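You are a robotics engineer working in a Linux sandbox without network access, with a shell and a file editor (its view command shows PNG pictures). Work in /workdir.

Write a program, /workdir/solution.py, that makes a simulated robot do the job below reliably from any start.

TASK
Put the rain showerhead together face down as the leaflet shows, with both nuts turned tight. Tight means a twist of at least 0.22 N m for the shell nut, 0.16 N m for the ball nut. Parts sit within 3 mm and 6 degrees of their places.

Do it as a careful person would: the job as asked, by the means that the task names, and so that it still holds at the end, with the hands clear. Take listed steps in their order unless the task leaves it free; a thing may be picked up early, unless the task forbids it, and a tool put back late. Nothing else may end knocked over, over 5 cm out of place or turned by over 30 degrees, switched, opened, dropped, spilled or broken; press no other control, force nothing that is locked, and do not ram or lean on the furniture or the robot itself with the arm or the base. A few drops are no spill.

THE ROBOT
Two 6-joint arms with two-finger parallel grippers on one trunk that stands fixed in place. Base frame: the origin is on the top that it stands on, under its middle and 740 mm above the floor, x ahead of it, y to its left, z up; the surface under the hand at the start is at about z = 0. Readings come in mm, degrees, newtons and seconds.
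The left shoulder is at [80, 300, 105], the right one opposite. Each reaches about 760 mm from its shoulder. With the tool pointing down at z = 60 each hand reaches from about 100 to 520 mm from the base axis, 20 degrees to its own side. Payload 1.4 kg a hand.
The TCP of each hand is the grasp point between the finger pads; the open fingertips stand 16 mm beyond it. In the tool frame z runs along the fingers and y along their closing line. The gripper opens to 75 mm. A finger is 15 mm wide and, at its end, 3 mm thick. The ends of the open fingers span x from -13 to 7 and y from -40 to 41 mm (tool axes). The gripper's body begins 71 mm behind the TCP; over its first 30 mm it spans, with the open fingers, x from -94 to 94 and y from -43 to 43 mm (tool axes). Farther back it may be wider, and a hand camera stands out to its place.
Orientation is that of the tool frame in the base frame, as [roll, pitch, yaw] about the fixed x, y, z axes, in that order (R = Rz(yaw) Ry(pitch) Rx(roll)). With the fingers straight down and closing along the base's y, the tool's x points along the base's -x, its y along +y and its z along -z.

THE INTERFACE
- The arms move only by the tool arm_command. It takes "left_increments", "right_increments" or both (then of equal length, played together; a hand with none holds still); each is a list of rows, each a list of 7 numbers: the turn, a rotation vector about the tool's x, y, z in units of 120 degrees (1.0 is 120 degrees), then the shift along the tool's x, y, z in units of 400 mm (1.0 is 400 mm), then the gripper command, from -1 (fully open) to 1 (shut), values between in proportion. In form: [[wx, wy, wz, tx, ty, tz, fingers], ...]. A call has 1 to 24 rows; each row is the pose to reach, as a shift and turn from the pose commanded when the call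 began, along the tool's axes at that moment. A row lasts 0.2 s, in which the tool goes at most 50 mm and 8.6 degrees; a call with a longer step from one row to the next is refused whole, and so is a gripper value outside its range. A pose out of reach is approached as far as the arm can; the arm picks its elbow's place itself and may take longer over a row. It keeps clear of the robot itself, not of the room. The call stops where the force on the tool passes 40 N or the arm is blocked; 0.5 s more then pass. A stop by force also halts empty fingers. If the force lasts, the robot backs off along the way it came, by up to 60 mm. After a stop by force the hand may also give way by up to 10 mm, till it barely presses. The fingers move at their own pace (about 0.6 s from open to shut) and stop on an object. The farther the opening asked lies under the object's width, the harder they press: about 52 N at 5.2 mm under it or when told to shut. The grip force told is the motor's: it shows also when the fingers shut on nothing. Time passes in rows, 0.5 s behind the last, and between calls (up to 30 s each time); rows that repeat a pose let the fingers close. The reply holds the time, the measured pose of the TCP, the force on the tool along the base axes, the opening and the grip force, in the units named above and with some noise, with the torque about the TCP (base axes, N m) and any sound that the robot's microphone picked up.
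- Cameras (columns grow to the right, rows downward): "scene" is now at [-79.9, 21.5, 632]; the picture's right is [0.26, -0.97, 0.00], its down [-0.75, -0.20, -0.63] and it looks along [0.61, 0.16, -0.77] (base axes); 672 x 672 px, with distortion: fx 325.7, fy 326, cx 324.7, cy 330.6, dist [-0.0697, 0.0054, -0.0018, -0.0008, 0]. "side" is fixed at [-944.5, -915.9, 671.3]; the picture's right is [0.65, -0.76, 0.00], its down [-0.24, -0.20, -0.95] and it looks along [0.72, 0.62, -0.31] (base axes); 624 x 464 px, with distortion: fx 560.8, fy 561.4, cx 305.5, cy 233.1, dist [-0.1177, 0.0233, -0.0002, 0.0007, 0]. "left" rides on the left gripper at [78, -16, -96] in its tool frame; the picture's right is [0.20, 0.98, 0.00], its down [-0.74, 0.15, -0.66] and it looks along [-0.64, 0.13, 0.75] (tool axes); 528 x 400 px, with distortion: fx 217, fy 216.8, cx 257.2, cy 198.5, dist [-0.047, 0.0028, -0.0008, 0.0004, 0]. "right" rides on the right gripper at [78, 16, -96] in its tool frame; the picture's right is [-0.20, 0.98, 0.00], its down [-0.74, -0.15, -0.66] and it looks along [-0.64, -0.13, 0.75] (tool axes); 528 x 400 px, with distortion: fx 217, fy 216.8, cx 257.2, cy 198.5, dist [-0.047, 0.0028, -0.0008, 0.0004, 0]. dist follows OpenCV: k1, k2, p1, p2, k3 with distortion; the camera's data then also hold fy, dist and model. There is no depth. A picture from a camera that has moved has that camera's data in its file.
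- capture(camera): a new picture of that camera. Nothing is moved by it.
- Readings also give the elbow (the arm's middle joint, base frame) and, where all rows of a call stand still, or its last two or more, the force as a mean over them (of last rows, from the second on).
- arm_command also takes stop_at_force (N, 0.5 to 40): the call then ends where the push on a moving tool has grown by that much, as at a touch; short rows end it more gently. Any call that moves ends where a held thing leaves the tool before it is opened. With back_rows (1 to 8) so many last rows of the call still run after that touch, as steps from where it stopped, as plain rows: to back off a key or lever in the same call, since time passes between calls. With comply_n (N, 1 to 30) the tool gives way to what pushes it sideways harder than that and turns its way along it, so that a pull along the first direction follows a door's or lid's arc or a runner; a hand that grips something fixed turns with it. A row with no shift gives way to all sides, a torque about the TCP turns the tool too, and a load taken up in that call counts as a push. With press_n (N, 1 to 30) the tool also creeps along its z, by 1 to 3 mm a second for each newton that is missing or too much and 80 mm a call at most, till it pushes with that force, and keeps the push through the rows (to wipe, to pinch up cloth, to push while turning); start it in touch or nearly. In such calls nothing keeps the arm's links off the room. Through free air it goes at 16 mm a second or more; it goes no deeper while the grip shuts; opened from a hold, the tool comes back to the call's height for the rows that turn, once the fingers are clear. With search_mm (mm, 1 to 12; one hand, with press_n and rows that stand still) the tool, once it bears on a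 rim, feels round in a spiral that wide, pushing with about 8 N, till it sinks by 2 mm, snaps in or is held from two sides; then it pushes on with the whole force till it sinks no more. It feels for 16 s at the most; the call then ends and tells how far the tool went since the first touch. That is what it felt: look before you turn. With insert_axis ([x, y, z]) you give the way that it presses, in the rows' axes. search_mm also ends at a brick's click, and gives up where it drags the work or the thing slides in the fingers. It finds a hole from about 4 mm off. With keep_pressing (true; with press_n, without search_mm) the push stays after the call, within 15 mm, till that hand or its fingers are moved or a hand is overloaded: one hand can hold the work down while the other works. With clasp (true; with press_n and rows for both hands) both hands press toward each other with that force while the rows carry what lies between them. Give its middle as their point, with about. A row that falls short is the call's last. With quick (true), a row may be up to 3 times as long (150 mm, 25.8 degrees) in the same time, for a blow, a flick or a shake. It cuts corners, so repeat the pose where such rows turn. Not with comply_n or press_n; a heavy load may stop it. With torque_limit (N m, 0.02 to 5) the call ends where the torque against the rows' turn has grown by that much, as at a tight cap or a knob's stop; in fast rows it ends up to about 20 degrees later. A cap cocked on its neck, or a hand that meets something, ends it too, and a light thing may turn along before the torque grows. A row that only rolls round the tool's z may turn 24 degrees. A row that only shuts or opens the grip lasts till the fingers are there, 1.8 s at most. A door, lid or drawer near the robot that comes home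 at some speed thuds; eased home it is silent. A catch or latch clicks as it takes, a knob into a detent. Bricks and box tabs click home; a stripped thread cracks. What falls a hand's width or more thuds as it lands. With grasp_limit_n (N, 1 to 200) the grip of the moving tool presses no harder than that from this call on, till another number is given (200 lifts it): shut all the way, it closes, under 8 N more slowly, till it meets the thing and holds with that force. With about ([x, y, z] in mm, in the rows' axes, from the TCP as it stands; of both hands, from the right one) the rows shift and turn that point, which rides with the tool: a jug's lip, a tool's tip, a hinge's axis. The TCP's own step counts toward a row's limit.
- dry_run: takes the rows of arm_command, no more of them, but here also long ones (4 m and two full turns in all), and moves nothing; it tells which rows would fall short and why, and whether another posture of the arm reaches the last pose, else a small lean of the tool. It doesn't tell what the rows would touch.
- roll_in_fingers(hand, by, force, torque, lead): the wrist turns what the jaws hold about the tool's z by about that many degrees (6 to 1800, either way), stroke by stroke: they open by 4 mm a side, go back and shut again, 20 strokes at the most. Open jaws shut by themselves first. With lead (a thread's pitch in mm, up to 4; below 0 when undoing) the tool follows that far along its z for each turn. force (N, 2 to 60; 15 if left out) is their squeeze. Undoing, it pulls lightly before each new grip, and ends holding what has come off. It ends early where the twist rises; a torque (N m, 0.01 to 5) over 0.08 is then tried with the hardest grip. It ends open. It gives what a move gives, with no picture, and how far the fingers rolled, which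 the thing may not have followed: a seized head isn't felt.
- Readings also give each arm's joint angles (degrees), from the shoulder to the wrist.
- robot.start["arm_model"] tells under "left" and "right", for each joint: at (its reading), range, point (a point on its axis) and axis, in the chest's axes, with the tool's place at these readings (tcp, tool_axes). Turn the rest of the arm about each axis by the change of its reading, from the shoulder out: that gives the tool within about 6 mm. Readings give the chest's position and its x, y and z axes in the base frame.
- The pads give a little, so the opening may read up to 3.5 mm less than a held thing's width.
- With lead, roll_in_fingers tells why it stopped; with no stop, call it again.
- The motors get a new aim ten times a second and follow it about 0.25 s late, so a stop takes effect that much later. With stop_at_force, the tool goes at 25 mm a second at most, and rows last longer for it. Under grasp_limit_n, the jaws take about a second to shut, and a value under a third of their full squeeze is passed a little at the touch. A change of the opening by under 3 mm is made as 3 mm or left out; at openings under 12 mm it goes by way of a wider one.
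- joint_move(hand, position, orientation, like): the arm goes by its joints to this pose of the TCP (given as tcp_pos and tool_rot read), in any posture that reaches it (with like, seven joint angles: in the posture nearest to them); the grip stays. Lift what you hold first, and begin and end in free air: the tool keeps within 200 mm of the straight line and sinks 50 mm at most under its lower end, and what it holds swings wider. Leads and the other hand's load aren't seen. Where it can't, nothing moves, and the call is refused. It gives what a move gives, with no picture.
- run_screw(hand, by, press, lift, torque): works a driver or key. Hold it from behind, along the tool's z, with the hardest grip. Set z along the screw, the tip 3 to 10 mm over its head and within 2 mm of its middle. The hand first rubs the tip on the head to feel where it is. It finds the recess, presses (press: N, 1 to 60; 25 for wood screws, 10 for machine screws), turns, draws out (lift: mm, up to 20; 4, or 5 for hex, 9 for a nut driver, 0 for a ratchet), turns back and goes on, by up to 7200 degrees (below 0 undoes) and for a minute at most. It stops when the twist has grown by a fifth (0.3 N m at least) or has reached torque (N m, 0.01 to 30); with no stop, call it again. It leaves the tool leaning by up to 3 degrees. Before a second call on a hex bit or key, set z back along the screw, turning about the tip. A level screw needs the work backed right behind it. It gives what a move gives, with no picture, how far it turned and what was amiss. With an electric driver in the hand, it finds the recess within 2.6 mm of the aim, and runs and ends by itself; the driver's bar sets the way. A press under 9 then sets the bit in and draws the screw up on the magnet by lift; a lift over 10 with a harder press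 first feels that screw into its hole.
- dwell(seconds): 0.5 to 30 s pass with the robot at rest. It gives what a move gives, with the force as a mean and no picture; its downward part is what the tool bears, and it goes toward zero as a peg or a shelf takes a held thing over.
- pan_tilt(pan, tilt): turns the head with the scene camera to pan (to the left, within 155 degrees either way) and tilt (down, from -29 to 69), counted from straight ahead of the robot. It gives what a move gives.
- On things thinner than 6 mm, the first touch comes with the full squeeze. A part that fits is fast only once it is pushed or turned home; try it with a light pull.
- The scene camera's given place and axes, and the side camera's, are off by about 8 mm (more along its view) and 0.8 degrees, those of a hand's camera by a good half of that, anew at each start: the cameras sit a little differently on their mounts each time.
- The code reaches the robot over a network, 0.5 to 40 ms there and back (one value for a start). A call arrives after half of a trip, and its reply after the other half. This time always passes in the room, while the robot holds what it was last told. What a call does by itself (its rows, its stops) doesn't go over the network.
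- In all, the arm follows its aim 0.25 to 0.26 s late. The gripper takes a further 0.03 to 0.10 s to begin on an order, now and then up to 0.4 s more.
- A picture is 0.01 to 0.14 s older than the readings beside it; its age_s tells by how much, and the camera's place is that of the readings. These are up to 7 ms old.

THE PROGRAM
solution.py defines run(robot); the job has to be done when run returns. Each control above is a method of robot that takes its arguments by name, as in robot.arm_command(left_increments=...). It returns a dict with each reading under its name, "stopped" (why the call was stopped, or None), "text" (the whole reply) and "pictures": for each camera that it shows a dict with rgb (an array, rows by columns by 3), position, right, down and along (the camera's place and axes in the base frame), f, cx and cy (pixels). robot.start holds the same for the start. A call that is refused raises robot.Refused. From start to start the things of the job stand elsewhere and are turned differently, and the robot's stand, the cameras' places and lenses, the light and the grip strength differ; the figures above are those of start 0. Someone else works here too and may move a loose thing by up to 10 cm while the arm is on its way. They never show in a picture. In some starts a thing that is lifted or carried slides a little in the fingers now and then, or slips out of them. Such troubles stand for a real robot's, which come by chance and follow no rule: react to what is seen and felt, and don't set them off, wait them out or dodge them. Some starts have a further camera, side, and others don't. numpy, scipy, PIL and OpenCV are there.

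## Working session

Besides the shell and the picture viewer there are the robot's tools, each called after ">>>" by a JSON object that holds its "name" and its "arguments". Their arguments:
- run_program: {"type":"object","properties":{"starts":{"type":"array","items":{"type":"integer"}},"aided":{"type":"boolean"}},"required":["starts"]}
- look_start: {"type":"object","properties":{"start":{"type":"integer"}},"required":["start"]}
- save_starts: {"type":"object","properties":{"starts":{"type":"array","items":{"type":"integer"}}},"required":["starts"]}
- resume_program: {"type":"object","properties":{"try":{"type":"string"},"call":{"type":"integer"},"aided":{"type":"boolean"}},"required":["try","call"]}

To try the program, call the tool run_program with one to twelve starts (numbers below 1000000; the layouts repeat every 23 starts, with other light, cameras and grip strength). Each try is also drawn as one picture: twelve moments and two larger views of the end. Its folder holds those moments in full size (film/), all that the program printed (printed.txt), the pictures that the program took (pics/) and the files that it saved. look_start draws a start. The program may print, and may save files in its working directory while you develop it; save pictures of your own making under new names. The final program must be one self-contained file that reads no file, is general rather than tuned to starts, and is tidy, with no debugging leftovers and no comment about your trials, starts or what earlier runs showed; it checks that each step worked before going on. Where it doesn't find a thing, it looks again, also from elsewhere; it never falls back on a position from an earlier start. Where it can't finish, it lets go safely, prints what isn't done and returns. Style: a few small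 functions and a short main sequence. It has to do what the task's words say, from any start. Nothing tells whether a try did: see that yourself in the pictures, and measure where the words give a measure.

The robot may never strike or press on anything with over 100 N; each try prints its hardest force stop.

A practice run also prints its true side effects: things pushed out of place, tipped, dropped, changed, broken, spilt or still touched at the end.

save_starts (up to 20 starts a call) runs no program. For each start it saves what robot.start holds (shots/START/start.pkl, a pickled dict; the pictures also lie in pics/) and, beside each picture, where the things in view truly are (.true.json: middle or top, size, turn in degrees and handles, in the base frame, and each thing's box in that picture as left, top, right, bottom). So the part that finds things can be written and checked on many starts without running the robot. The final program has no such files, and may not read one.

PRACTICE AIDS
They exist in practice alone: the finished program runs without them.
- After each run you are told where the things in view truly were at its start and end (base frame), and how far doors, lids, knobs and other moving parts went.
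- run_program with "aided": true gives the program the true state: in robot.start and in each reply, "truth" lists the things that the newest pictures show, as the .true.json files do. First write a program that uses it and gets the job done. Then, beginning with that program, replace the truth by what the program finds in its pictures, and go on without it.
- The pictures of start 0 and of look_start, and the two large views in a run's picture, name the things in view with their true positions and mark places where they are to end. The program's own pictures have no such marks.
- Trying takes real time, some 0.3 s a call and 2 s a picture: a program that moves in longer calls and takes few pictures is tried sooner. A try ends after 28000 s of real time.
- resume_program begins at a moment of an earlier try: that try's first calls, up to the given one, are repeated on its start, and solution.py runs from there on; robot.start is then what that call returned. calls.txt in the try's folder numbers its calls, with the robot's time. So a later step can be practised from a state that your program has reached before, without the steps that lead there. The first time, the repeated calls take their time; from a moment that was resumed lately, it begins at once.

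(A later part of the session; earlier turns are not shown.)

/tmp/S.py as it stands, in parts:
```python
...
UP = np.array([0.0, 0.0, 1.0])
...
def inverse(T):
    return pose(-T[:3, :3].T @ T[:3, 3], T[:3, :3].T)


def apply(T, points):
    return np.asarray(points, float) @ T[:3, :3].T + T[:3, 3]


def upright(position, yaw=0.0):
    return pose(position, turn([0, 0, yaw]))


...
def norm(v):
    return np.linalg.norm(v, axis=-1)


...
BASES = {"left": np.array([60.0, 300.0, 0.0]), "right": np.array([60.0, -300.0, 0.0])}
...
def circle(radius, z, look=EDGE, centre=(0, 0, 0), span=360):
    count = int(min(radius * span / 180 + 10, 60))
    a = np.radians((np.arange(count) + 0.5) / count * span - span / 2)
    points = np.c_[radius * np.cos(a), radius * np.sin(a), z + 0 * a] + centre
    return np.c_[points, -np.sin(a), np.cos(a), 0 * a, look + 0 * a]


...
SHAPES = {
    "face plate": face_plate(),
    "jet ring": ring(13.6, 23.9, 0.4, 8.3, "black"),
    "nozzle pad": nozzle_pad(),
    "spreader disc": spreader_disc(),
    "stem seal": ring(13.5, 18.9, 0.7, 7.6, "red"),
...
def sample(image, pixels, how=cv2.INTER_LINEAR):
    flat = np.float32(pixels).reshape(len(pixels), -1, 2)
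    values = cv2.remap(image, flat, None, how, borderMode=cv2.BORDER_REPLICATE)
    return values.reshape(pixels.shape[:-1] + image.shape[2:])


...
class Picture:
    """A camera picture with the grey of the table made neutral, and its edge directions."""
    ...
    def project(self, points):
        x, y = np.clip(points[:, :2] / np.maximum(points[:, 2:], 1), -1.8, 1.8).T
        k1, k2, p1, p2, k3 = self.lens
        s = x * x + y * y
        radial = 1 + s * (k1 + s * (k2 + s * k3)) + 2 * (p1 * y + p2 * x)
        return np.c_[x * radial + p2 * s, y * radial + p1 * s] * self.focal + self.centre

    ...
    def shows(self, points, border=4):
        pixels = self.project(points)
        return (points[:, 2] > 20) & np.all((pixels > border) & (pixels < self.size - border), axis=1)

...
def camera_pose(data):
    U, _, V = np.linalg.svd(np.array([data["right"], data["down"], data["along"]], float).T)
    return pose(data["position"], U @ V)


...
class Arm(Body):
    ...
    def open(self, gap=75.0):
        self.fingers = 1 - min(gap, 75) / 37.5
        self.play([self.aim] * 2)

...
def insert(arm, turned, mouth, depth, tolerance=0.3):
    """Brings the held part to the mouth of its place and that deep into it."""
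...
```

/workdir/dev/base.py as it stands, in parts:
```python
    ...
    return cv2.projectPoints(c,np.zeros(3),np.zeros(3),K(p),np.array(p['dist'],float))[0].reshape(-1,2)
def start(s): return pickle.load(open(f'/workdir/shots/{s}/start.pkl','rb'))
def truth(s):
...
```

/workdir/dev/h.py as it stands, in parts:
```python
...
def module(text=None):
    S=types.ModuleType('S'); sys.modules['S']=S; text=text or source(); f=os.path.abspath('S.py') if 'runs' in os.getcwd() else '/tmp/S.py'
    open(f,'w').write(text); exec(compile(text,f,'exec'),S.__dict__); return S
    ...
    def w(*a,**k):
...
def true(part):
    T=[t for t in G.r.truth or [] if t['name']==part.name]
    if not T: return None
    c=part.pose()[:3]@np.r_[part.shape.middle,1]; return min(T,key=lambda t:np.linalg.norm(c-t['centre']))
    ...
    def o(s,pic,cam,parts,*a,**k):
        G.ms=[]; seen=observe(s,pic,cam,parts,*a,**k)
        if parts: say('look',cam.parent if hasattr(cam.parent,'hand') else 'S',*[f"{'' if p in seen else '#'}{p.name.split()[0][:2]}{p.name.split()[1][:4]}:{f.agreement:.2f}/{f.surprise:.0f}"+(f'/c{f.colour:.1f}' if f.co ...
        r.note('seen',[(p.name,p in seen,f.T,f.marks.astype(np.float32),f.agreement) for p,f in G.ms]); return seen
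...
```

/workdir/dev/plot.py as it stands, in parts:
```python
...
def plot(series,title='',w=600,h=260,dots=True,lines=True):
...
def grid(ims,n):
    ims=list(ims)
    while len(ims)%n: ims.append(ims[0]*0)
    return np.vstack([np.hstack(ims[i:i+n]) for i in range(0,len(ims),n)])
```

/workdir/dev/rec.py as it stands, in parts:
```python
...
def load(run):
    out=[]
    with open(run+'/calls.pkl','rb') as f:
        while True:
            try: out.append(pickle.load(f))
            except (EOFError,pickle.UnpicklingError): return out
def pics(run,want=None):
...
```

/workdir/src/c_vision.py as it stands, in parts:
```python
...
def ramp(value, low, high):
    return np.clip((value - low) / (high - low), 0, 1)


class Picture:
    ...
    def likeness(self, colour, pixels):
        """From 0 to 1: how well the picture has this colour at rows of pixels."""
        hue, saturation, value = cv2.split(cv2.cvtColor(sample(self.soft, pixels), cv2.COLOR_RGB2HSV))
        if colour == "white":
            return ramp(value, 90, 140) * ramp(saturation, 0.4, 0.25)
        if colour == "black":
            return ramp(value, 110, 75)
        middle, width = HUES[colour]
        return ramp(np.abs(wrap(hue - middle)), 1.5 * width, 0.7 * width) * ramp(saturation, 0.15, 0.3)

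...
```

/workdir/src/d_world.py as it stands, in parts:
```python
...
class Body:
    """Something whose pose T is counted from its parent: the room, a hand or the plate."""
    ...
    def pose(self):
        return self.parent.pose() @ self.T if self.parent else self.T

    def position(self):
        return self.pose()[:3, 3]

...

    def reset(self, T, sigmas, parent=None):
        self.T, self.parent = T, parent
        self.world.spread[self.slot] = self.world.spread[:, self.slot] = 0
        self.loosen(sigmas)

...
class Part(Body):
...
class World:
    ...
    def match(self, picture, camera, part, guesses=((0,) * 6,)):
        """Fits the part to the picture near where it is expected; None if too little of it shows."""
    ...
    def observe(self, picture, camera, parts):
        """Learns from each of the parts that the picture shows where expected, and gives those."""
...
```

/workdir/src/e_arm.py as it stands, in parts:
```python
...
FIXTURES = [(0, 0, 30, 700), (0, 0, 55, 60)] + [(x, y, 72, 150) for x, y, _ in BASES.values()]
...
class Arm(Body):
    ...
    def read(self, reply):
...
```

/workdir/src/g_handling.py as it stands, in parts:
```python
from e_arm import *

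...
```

View /workdir/start0/pics/000_scene.png

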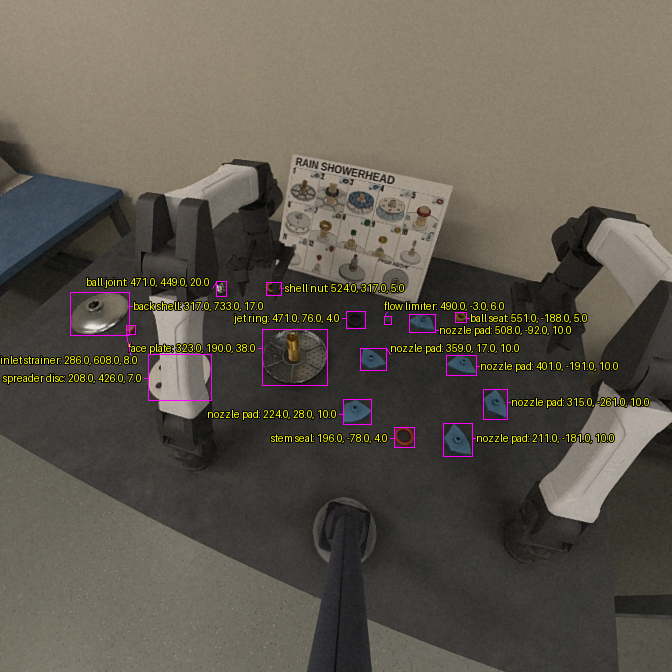

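```bash
cd /workdir && cat dev/collect.py | sed -n 1,69p; cat lay.py; python -c "
import sys; sys.path.insert(0,'dev')
from rec import *
from plot import grid
import cv2,numpy as np
P=[p for p in pics('runs/009_start10',lambda n,t,c:t=='scene') if p['tag']=='scene']
print([(p['n'],p['cam']) for p in P])
cv2.imwrite('m1.png',grid([p['pic']['rgb'][...,::-1] for p in P if p['cam']=='scene'][-3:],3))
"
```

```text
import sys; sys.path[:0]=['/workdir/dev','/workdir/src']
from a_geometry import *
from rec import Rec
class A:
    def __init__(s,r,h):
        s.r=r;s.h=h;s.b=BASES[h];s.last=r.start;s.g=-1;s.qc=s.q
    @property
    def T(s): return pose(s.last[s.h+'_tcp_pos'],Rotation.from_euler('xyz',s.last[s.h+'_tool_rot'],degrees=True).as_matrix())
    @property
    def q(s): return joints_for(s.b,s.T)
    def sync(s,T):
        s.last=s.r.joint_move(hand=s.h,position=T[:3,3].tolist(),orientation=Rotation.from_matrix(T[:3,:3]).as_euler('xyz',degrees=True).tolist()); s.qc=joints_for(s.b,T)
    def go(s,T,hold=2):
        T0=forward(s.b,s.qc)
        def pol(T):
            d=T[:3,3]-s.b; a=bearing(d); return np.array([a,norm(d[:2]),d[2]]),turn([0,0,-a])@T[:3,:3]
        (a,Ra),(b,Rb)=pol(T0),pol(T); w=turn_vector(Ra.T@Rb)
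        for n in range(1,200):
            qs=[]
            for t in np.linspace(0,1,n+1)[1:]:
                c=a+(b-a)*t
                qs.append(np.clip(joints_for(s.b,pose(s.b+heading(c[0])*c[1]+UP*c[2],turn([0,0,c[0]])@Ra@turn(w*t))),JOINT_LOW,JOINT_HIGH))
            Ts=[T0]+[forward(s.b,q) for q in qs]
            D=np.array([difference(x,y) for x,y in zip(Ts,Ts[1:])])
            if norm(D[:,:3]).max()<60 and norm(D[:,3:]).max()<16: break
        qs+=[qs[-1]]*hold
        for i in range(0,len(qs),24):
            T0=forward(s.b,s.qc); rows=[]
            for q in qs[i:i+24]:
                d=difference(T0,forward(s.b,q)); rows.append(np.r_[d[3:]/120,d[:3]/400,s.g].tolist())
            q0=s.q; s.last=s.r.arm_command(**{s.h+'_increments':rows},quick=True)
            s.r.note('move',dict(hand=s.h,qs=[s.qc]+qs[i:i+24],q0=q0,q=s.q)); s.qc=q
            if s.last['stopped'] or 'short' in s.last['text']: print(s.last['text'])
    def pic(s,tag): s.r.note('tag',tag); s.r.capture(camera=s.h)
def ok(b,T,m=4):
    q=joints_for(b,T); return np.all(q>JOINT_LOW+[m,m,20,m,m,m]) and np.all(q<JOINT_HIGH-m)
def run(robot):
    r=Rec(robot); arms=[A(r,h) for h in BASES]; rng=np.random.default_rng(int(r.start['pictures']['scene']['f']*10))
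    plate=np.array([t for t in r.truth if t['name']=='face plate'][0]['centre'])*[1,1,0]
    for a in arms:
        az=a.q[0]
        a.sync(tool_pose(a.b,a.b+heading(az)*230+UP*150,10))
        a.go(tool_pose(a.b,a.b+heading(-15 if a.h=='left' else 20)*300+UP*340,70))
        for g in (-1,-.33,.33,.9):
            a.g=g; a.go(forward(a.b,a.qc),hold=3); a.pic('grip')
        a.g=-1
        a.go(tool_pose(a.b,a.b+heading(0)*130+UP*140,0))
        a.go(tool_pose(a.b,a.b+heading(110 if a.h=='left' else -110)*130+UP*140,0))
    for pan in (40,5,-30):
        r.pan_tilt(pan=pan,tilt=52); r.note('tag','scene'); r.capture(camera='scene')
    for a in arms:
        park=forward(a.b,a.qc)
        a.go(tool_pose(a.b,a.b+heading(0)*150+UP*140,0))
        Ts=[]
        while len(Ts)<28:
            d=plate-a.b
            near=len(Ts)<18
            az=bearing(d)+rng.uniform(-25,25) if near else (rng.uniform(-55,55) if a.h=='left' else rng.uniform(15,60))
            rad=rng.uniform(200,norm(d)+60 if near else 430)
            T=tool_pose(a.b,a.b+heading(az)*rad+UP*rng.uniform(125,170),rng.uniform(-3,30),rng.uniform(-112,112))
            T=nudged(T,np.r_[0,0,0,rng.uniform(-6,6,2),0])
            c=apply(inverse(T),plate)-[78,0,-96]
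            if not ok(a.b,T) or (near and (unit(c)@unit(np.array([-.45,0,.9]))<.85 or norm(c)>380)): continue
            Ts.append(T)
        while Ts:
            i=np.argmin([np.abs((joints_for(a.b,T)-a.qc)*[1,.5,.3,.5,.5,1]).max()+rng.uniform(0,25) for T in Ts])
            a.go(Ts.pop(i)); a.pic('cal')
        a.go(tool_pose(a.b,a.b+heading(0)*130+UP*140,0)); a.go(park)
    import time; print('real',time.time()-r.t0)
import json,pickle,glob,collections
import numpy as np
allp=collections.defaultdict(list)
for s in range(40):
    th={}
    for c in ['scene','left','right','side']:
        try: j=json.load(open(f'shots/{s}/pics/000_{c}.true.json'))
        except: continue
        for t in j['things']:
            th[(t['name'],tuple(t['centre']))]=t
    st=pickle.load(open(f'shots/{s}/start.pkl','rb'))
    print(s, list(st['pictures'].keys()), st['head pan, tilt'], st['left_tcp_pos'], st['right_tcp_pos'], st['chest position'], st['pictures']['scene']['position'], st['pictures']['scene']['f'],st['pictures']['left']['f'], st['pictures']['left']['rgb'].shape, st['pictures']['scene']['rgb'].shape)
    if s<26:
      for k in sorted(th):
        t=th[k]; print('    ',t['name'],t['centre'],t['size'],t['yaw'],t['tilt'], {a:b for a,b in t.items() if a not in('name','centre','size','yaw','tilt','box','foot_top_z')}) if s<3 else None
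    for k in th: allp[k[0]].append(list(k[1])+th[k]['size'])
for n,v in allp.items():
    v=np.array(v); print(n,len(v),v.min(0),v.max(0))
[(26, 'scene'), (28, 'scene'), (30, 'scene')]
```

View /workdir/m1.png

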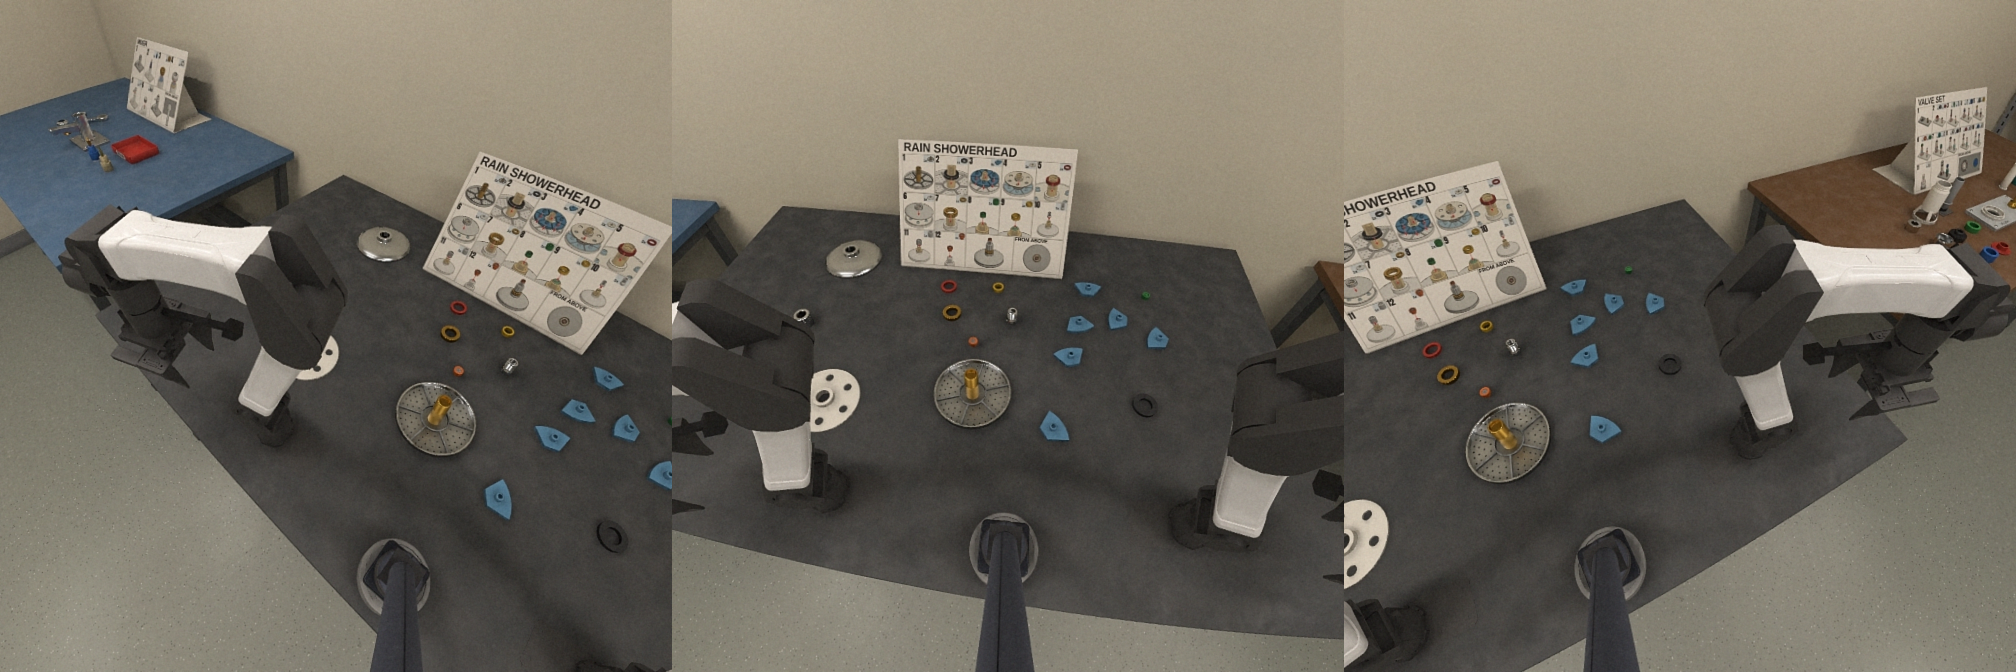

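```bash
cd /workdir && cat > dev/lays.py <<'E'
import json,numpy as np,cv2,sys
sys.path.insert(0,'/workdir/dev')
from plot import grid
def layout(s):
    th={}
    for k in (s,s+23):
      for c in ['scene','left','right','side']:
        try: j=json.load(open(f'/workdir/shots/{k}/pics/000_{c}.true.json'))
        except: continue
        for t in j['things']:
            if k==s: th[(t['name'],tuple(t['centre']))]=t
    return list(th.values())
if __name__=='__main__':
  ims=[]
  for s in range(23):
    im=np.full((250,330,3),255,np.uint8); f=lambda p:(int(190-p[1]*.21),int(195-p[0]*.21))
    for b in ((60,300),(60,-300),(0,0)): cv2.circle(im,f(b),11,(0,0,0),-1)
    for b in ((60,300),(60,-300)): cv2.circle(im,f(b),int(450*.21),(200,200,200),1)
    cv2.circle(im,f((230,0)),16,(0,200,0),1)
    for t in layout(s):
        n=t['name']; col={'nozzle pad':(255,120,0),'face plate':(0,150,200),'back shell':(0,0,255),'spreader disc':(200,0,200)}.get(n,(60,60,60))
        cv2.circle(im,f(t['centre']),max(2,int(max(t['size'][:2])*.105)),col,-1 if col==(60,60,60) else 1)
    cv2.putText(im,f'{s} ({len(layout(s))})',(3,15),0,.5,(0,0,0)); cv2.rectangle(im,(0,0),(329,249),(0,0,0)); ims.append(im)
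  cv2.imwrite('/workdir/m1.png',grid(ims,6))
E
python dev/lays.py
```

```text
(no output)
```

View /workdir/m1.png

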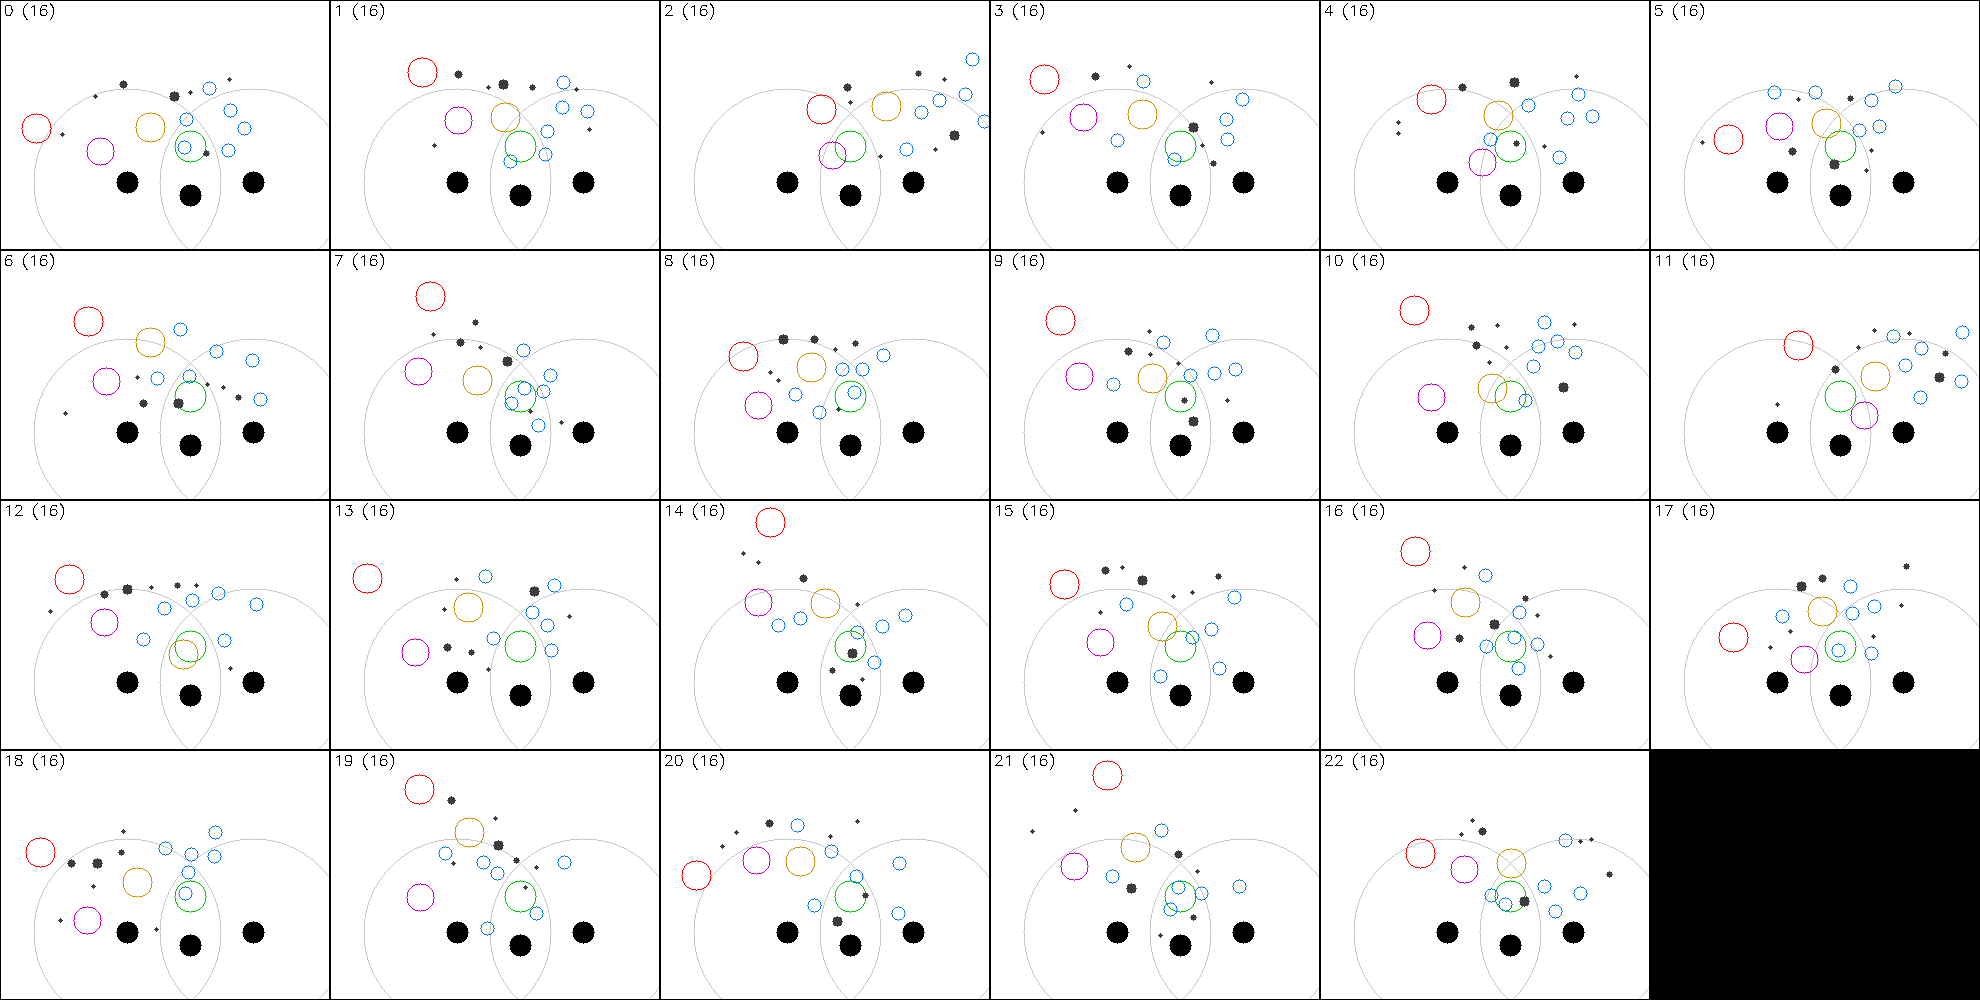

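```bash
cd /workdir && cat > dev/tops2.py <<'E'
import sys; sys.path.insert(0,'/workdir/dev')
from h import *
from plot import grid
S=module(); globals().update({k:v for k,v in vars(S).items() if k[0]!='_'})
ims=[]
for s in map(int,sys.argv[1:]):
    d=pickle.load(open(f'/workdir/shots/{s}/start.pkl','rb'))['pictures']['scene']; pic=Picture(d); C=camera_pose(d)
    X,Y=np.mgrid[1000:-250:-4,1000:-900:-4]; P=apply(inverse(C),np.c_[X.ravel(),Y.ravel(),0*X.ravel()])
    im=sample(pic.rgb,pic.project(P).reshape(*X.shape,2))*pic.shows(P).reshape(X.shape)[...,None]
    im=np.ascontiguousarray((255*np.clip(im/255,0,1)**.8).astype(np.uint8)[...,::-1])
    for b in BASES.values():
        for r in (250,400): cv2.circle(im,(int((1000-b[1])/4),int((1000-b[0])/4)),r//4,(0,255,0),1)
    cv2.putText(im,str(s),(3,15),0,.5,(0,255,255)); ims.append(im)
cv2.imwrite('/workdir/m1.png',grid(ims,4))
E
python dev/tops2.py 2 11 7 14 16 19 21 18
```

```text
(no output)
```

View /workdir/m1.png

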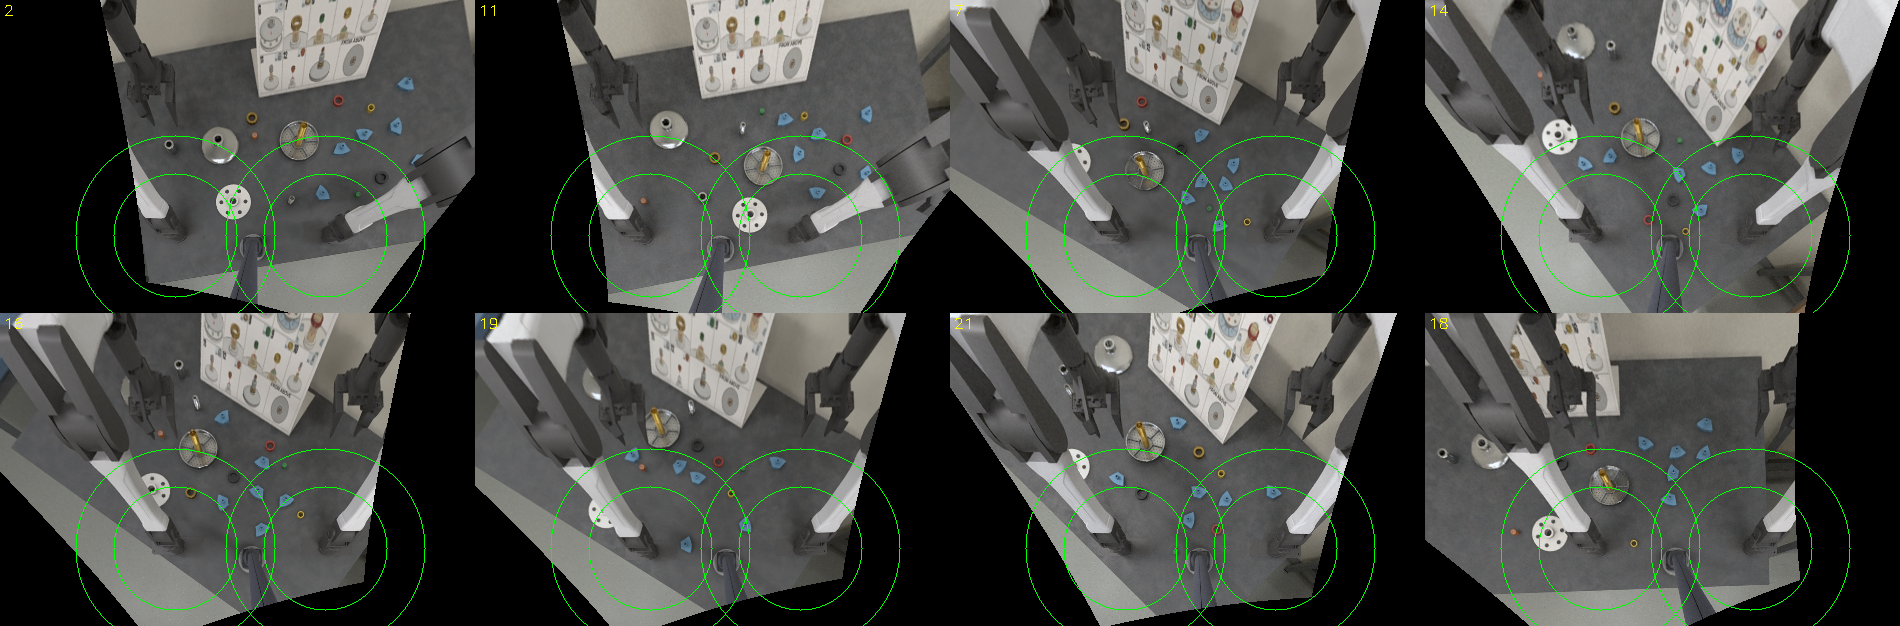

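```bash
cd /workdir && python - <<'E'
import re
f='src/c_vision.py'; s=open(f).read()
s=s.replace('''        if colour == "white":
            return ramp(value, 90, 140) * ramp(saturation, 0.4, 0.25)
''','''        if colour == "white":
            return ramp(value, 90, 140) * ramp(saturation, 0.4, 0.25)
''')
open(f,'w').write(s)
E
cat > src/f_survey.py <<'E'
from e_arm import *

# ---------------------------------------------------------- finding things

CELL = 3.0
TABLE = np.moveaxis(np.mgrid[-90:930:CELL, -870:930:CELL, 0:1][..., 0], 0, 2)
FROM_BASE = np.min([norm(TABLE - base) for base in BASES.values()], axis=0)


class Head(Body):
    """The head with the scene camera."""

    def __init__(self, world, robot):
        super().__init__(world, np.eye(4), np.zeros(6))
        self.robot, self.camera = robot, Body(world, np.eye(4), [6, 6, 10, 0.6, 0.6, 0.6], self)

    def look(self, *parts):
        data = self.robot.capture(camera="scene")["pictures"]["scene"]
        self.reset(camera_pose(data), [1, 1, 1, 0.1, 0.1, 0.1])
        self.picture = Picture(data)
        return self.world.observe(self.picture, self.camera, parts)


def ring_mean(image, inner, outer):
    reach = int(outer / CELL) + 1
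    distance = np.hypot(*np.mgrid[-reach:reach + 1, -reach:reach + 1]) * CELL
    kernel = ramp(distance, outer + 1.5, outer - 1.5) * ramp(distance, inner - 2, inner + 1)
    return cv2.filter2D(np.float32(image), -1, kernel / kernel.sum())


def patches(picture, camera, shape, count):
    """The likeliest places for a part: patches of its size and colour with bare table round them."""
    height = min(0.7 * shape.height, 20) if shape.radius < 30 else 7
    points = apply(inverse(camera.pose()), TABLE.reshape(-1, 3) + UP * height)
    shown = (picture.shows(points) & (norm(points) < 3.6 * picture.focal[0])).reshape(FROM_BASE.shape)
    pixels = picture.project(points).reshape(*shown.shape, 2)
    _, saturation, value = cv2.split(cv2.cvtColor(sample(picture.soft, pixels), cv2.COLOR_RGB2HSV))
    value /= np.median(np.r_[value[shown & (FROM_BASE < 500) & (TABLE[..., 0] > 100)], 60])
    bare = ramp(value, 1.9, 1.4) * ramp(saturation, 0.3, 0.15) * shown
    if shape.colour == "black":
        like = ramp(value / (ring_mean(value * bare, 30, 50) + 0.01) * ring_mean(bare, 30, 50), 0.97, 0.8) * bare
    else:
        like = (picture.likeness(shape.colour, pixels) if shape.colour else 1 - bare) * shown
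    radius = 24 if shape.slab else shape.radius
    rim = shape.radius + 4 + height / 2
    inside = ring_mean(like, shape.profile[:, 0].min(), radius)
    around = ring_mean(bare * (1 - like), rim, rim + 12) / np.maximum(ring_mean(shown, rim, rim + 12), 0.7)
    score = np.minimum(inside, 0.5 + inside / 3) * ramp(around, 0.3, 1) * (FROM_BASE < 850)
    for x, y, radius, _ in FIXTURES + [(*part.position()[:2], part.shape.radius, 0) for part in camera.world.parts if part.known]:
        score[norm(TABLE - [x, y, 0]) < 0.75 * (radius + shape.radius)] = 0
    peaks = (score == ndimage.maximum_filter(score, int(shape.radius / CELL) + 7)) & (score > 0.12)
    best = np.argsort(-score[peaks])[:count]
    return zip(score[peaks][best], TABLE[peaks][best])


def try_at(picture, camera, part, place):
    """Fits a part that is not yet found to the picture, as standing near a place."""
    period, loose = part.shape.period, 2 + part.shape.radius / 12
    part.reset(inverse(camera.pose()) @ upright(place), [loose, loose, 1, 1, 1, period], camera)
    part.loosen_along(np.r_[inverse(part.T)[:3, 3] * 0.015, 0, 0, 0])
    part.known = True
    found = part.world.match(picture, camera, part, [(0, 0, 0, 0, 0, yaw - period / 2) for yaw in range(0, period or 1, 12)])
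    part.known = False
    return found
E
python - <<'E'
f='/workdir/src/d_world.py'; s=open(f).read()
s=s.replace('''    def reset(self, T, sigmas, parent=None):''','''    def loosen_along(self, change):
        self.world.spread[self.slot, self.slot] += np.outer(change, change)

    def reset(self, T, sigmas, parent=None):''')
open(f,'w').write(s)
E
sed -i 's/^from e_arm import \*/from f_survey import */' src/g_handling.py
cat > dev/d1.py <<'E'
import sys; sys.path.insert(0,'/workdir/dev')
from h import *
from lays import layout
S=module(); globals().update({k:v for k,v in vars(S).items() if k[0]!='_'})
out=[]; t0=time.time()
for s in range(int(sys.argv[1]),40,2):
    d=pickle.load(open(f'/workdir/shots/{s}/start.pkl','rb'))['pictures']['scene']; pic=Picture(d); w=World(); cam=Body(w,camera_pose(d),[6,6,10,.6,.6,.6]); L=layout(s)
    w.parts=[Part(w,n) for n in SHAPES]
    for p in w.parts:
        for sc,place in patches(pic,cam,p.shape,9 if p.shape.slab else 4):
            f=try_at(pic,cam,p,place)
            if not f: continue
            t=min(L,key=lambda t:norm(place[:2]-t['centre'][:2])); n=t['name'] if norm(place[:2]-t['centre'][:2])<38 else '-'
            out.append(dict(s=s,name=p.name,true=n,sc=sc,ag=f.agreement,col=f.colour,sur=f.surprise,score=f.score,place=place,n=len(f.marks),px=pic.project(apply(f.T,[p.shape.middle]))[0]))
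pickle.dump(out,open(f'/tmp/d1_{sys.argv[1]}.pkl','wb')); print(time.time()-t0)
E
cat > dev/d2.py <<'E'
import pickle,numpy as np,sys,cv2
sys.path.insert(0,'/workdir/dev')
from plot import *
O=sum([pickle.load(open(f'/tmp/d1_{k}.pkl','rb')) for k in (0,1)],[]); ims=[]; a,b=sys.argv[1:3]
for n in dict.fromkeys(o['name'] for o in O):
    g=lambda f:(np.array([0]+[o[a] for o in O if o['name']==n and f(o)]),np.array([0]+[o[b] for o in O if o['name']==n and f(o)]))
    ims.append(plot([g(lambda o:o['true']=='-'),g(lambda o:o['true'] not in(n,'-')),g(lambda o:o['true']==n),(np.ones(1),np.ones(1))],n+f" {sum(o['name']==n==o['true'] for o in O)}",380,280,lines=False))
cv2.imwrite('/workdir/m1.png',grid(ims,4))
E
(python dev/d1.py 0 & python dev/d1.py 1; wait); python dev/d2.py sc ag
```

```text
43.59409427642822
46.33794975280762
```

View /workdir/m1.png

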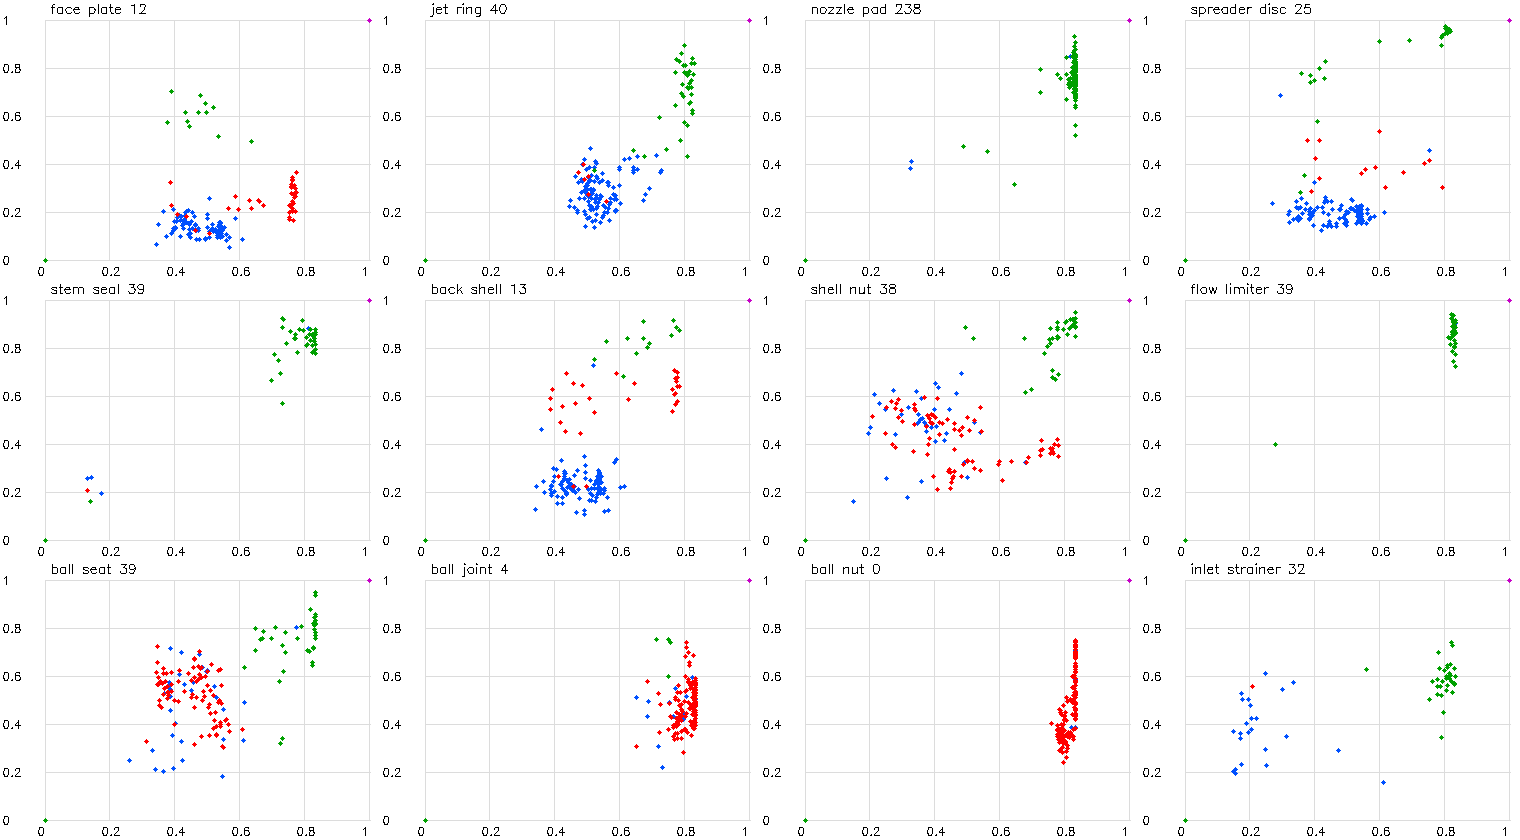

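```bash
cd /workdir && cat > /tmp/c.py <<'E'
import sys; sys.path.insert(0,'/workdir/dev')
from h import *
from lays import layout
from plot import grid
S=module(); globals().update({k:v for k,v in vars(S).items() if k[0]!='_'})
ims=[]
for n,R in (('face plate',45),('back shell',45),('ball joint',18),('jet ring',18)):
  for s in range(0,40,3):
    d=pickle.load(open(f'/workdir/shots/{s}/start.pkl','rb'))['pictures']['scene']; pic=Picture(d)
    t=[t for t in layout(s) if t['name']==n][0]; px=pic.project(apply(inverse(camera_pose(d)),[t['centre']]))[0]
    ims.append(cv2.resize(cv2.getRectSubPix(np.uint8(pic.rgb.clip(0,255))[...,::-1].copy(),(2*R,2*R),tuple(px)),(120,120),interpolation=cv2.INTER_CUBIC))
cv2.imwrite('/workdir/m1.png',grid(ims,14))
print([(s,t['centre']) for s in range(40) for t in layout(s) if t['name']=='ball nut'])
E
python /tmp/c.py
```

```text
[]
```

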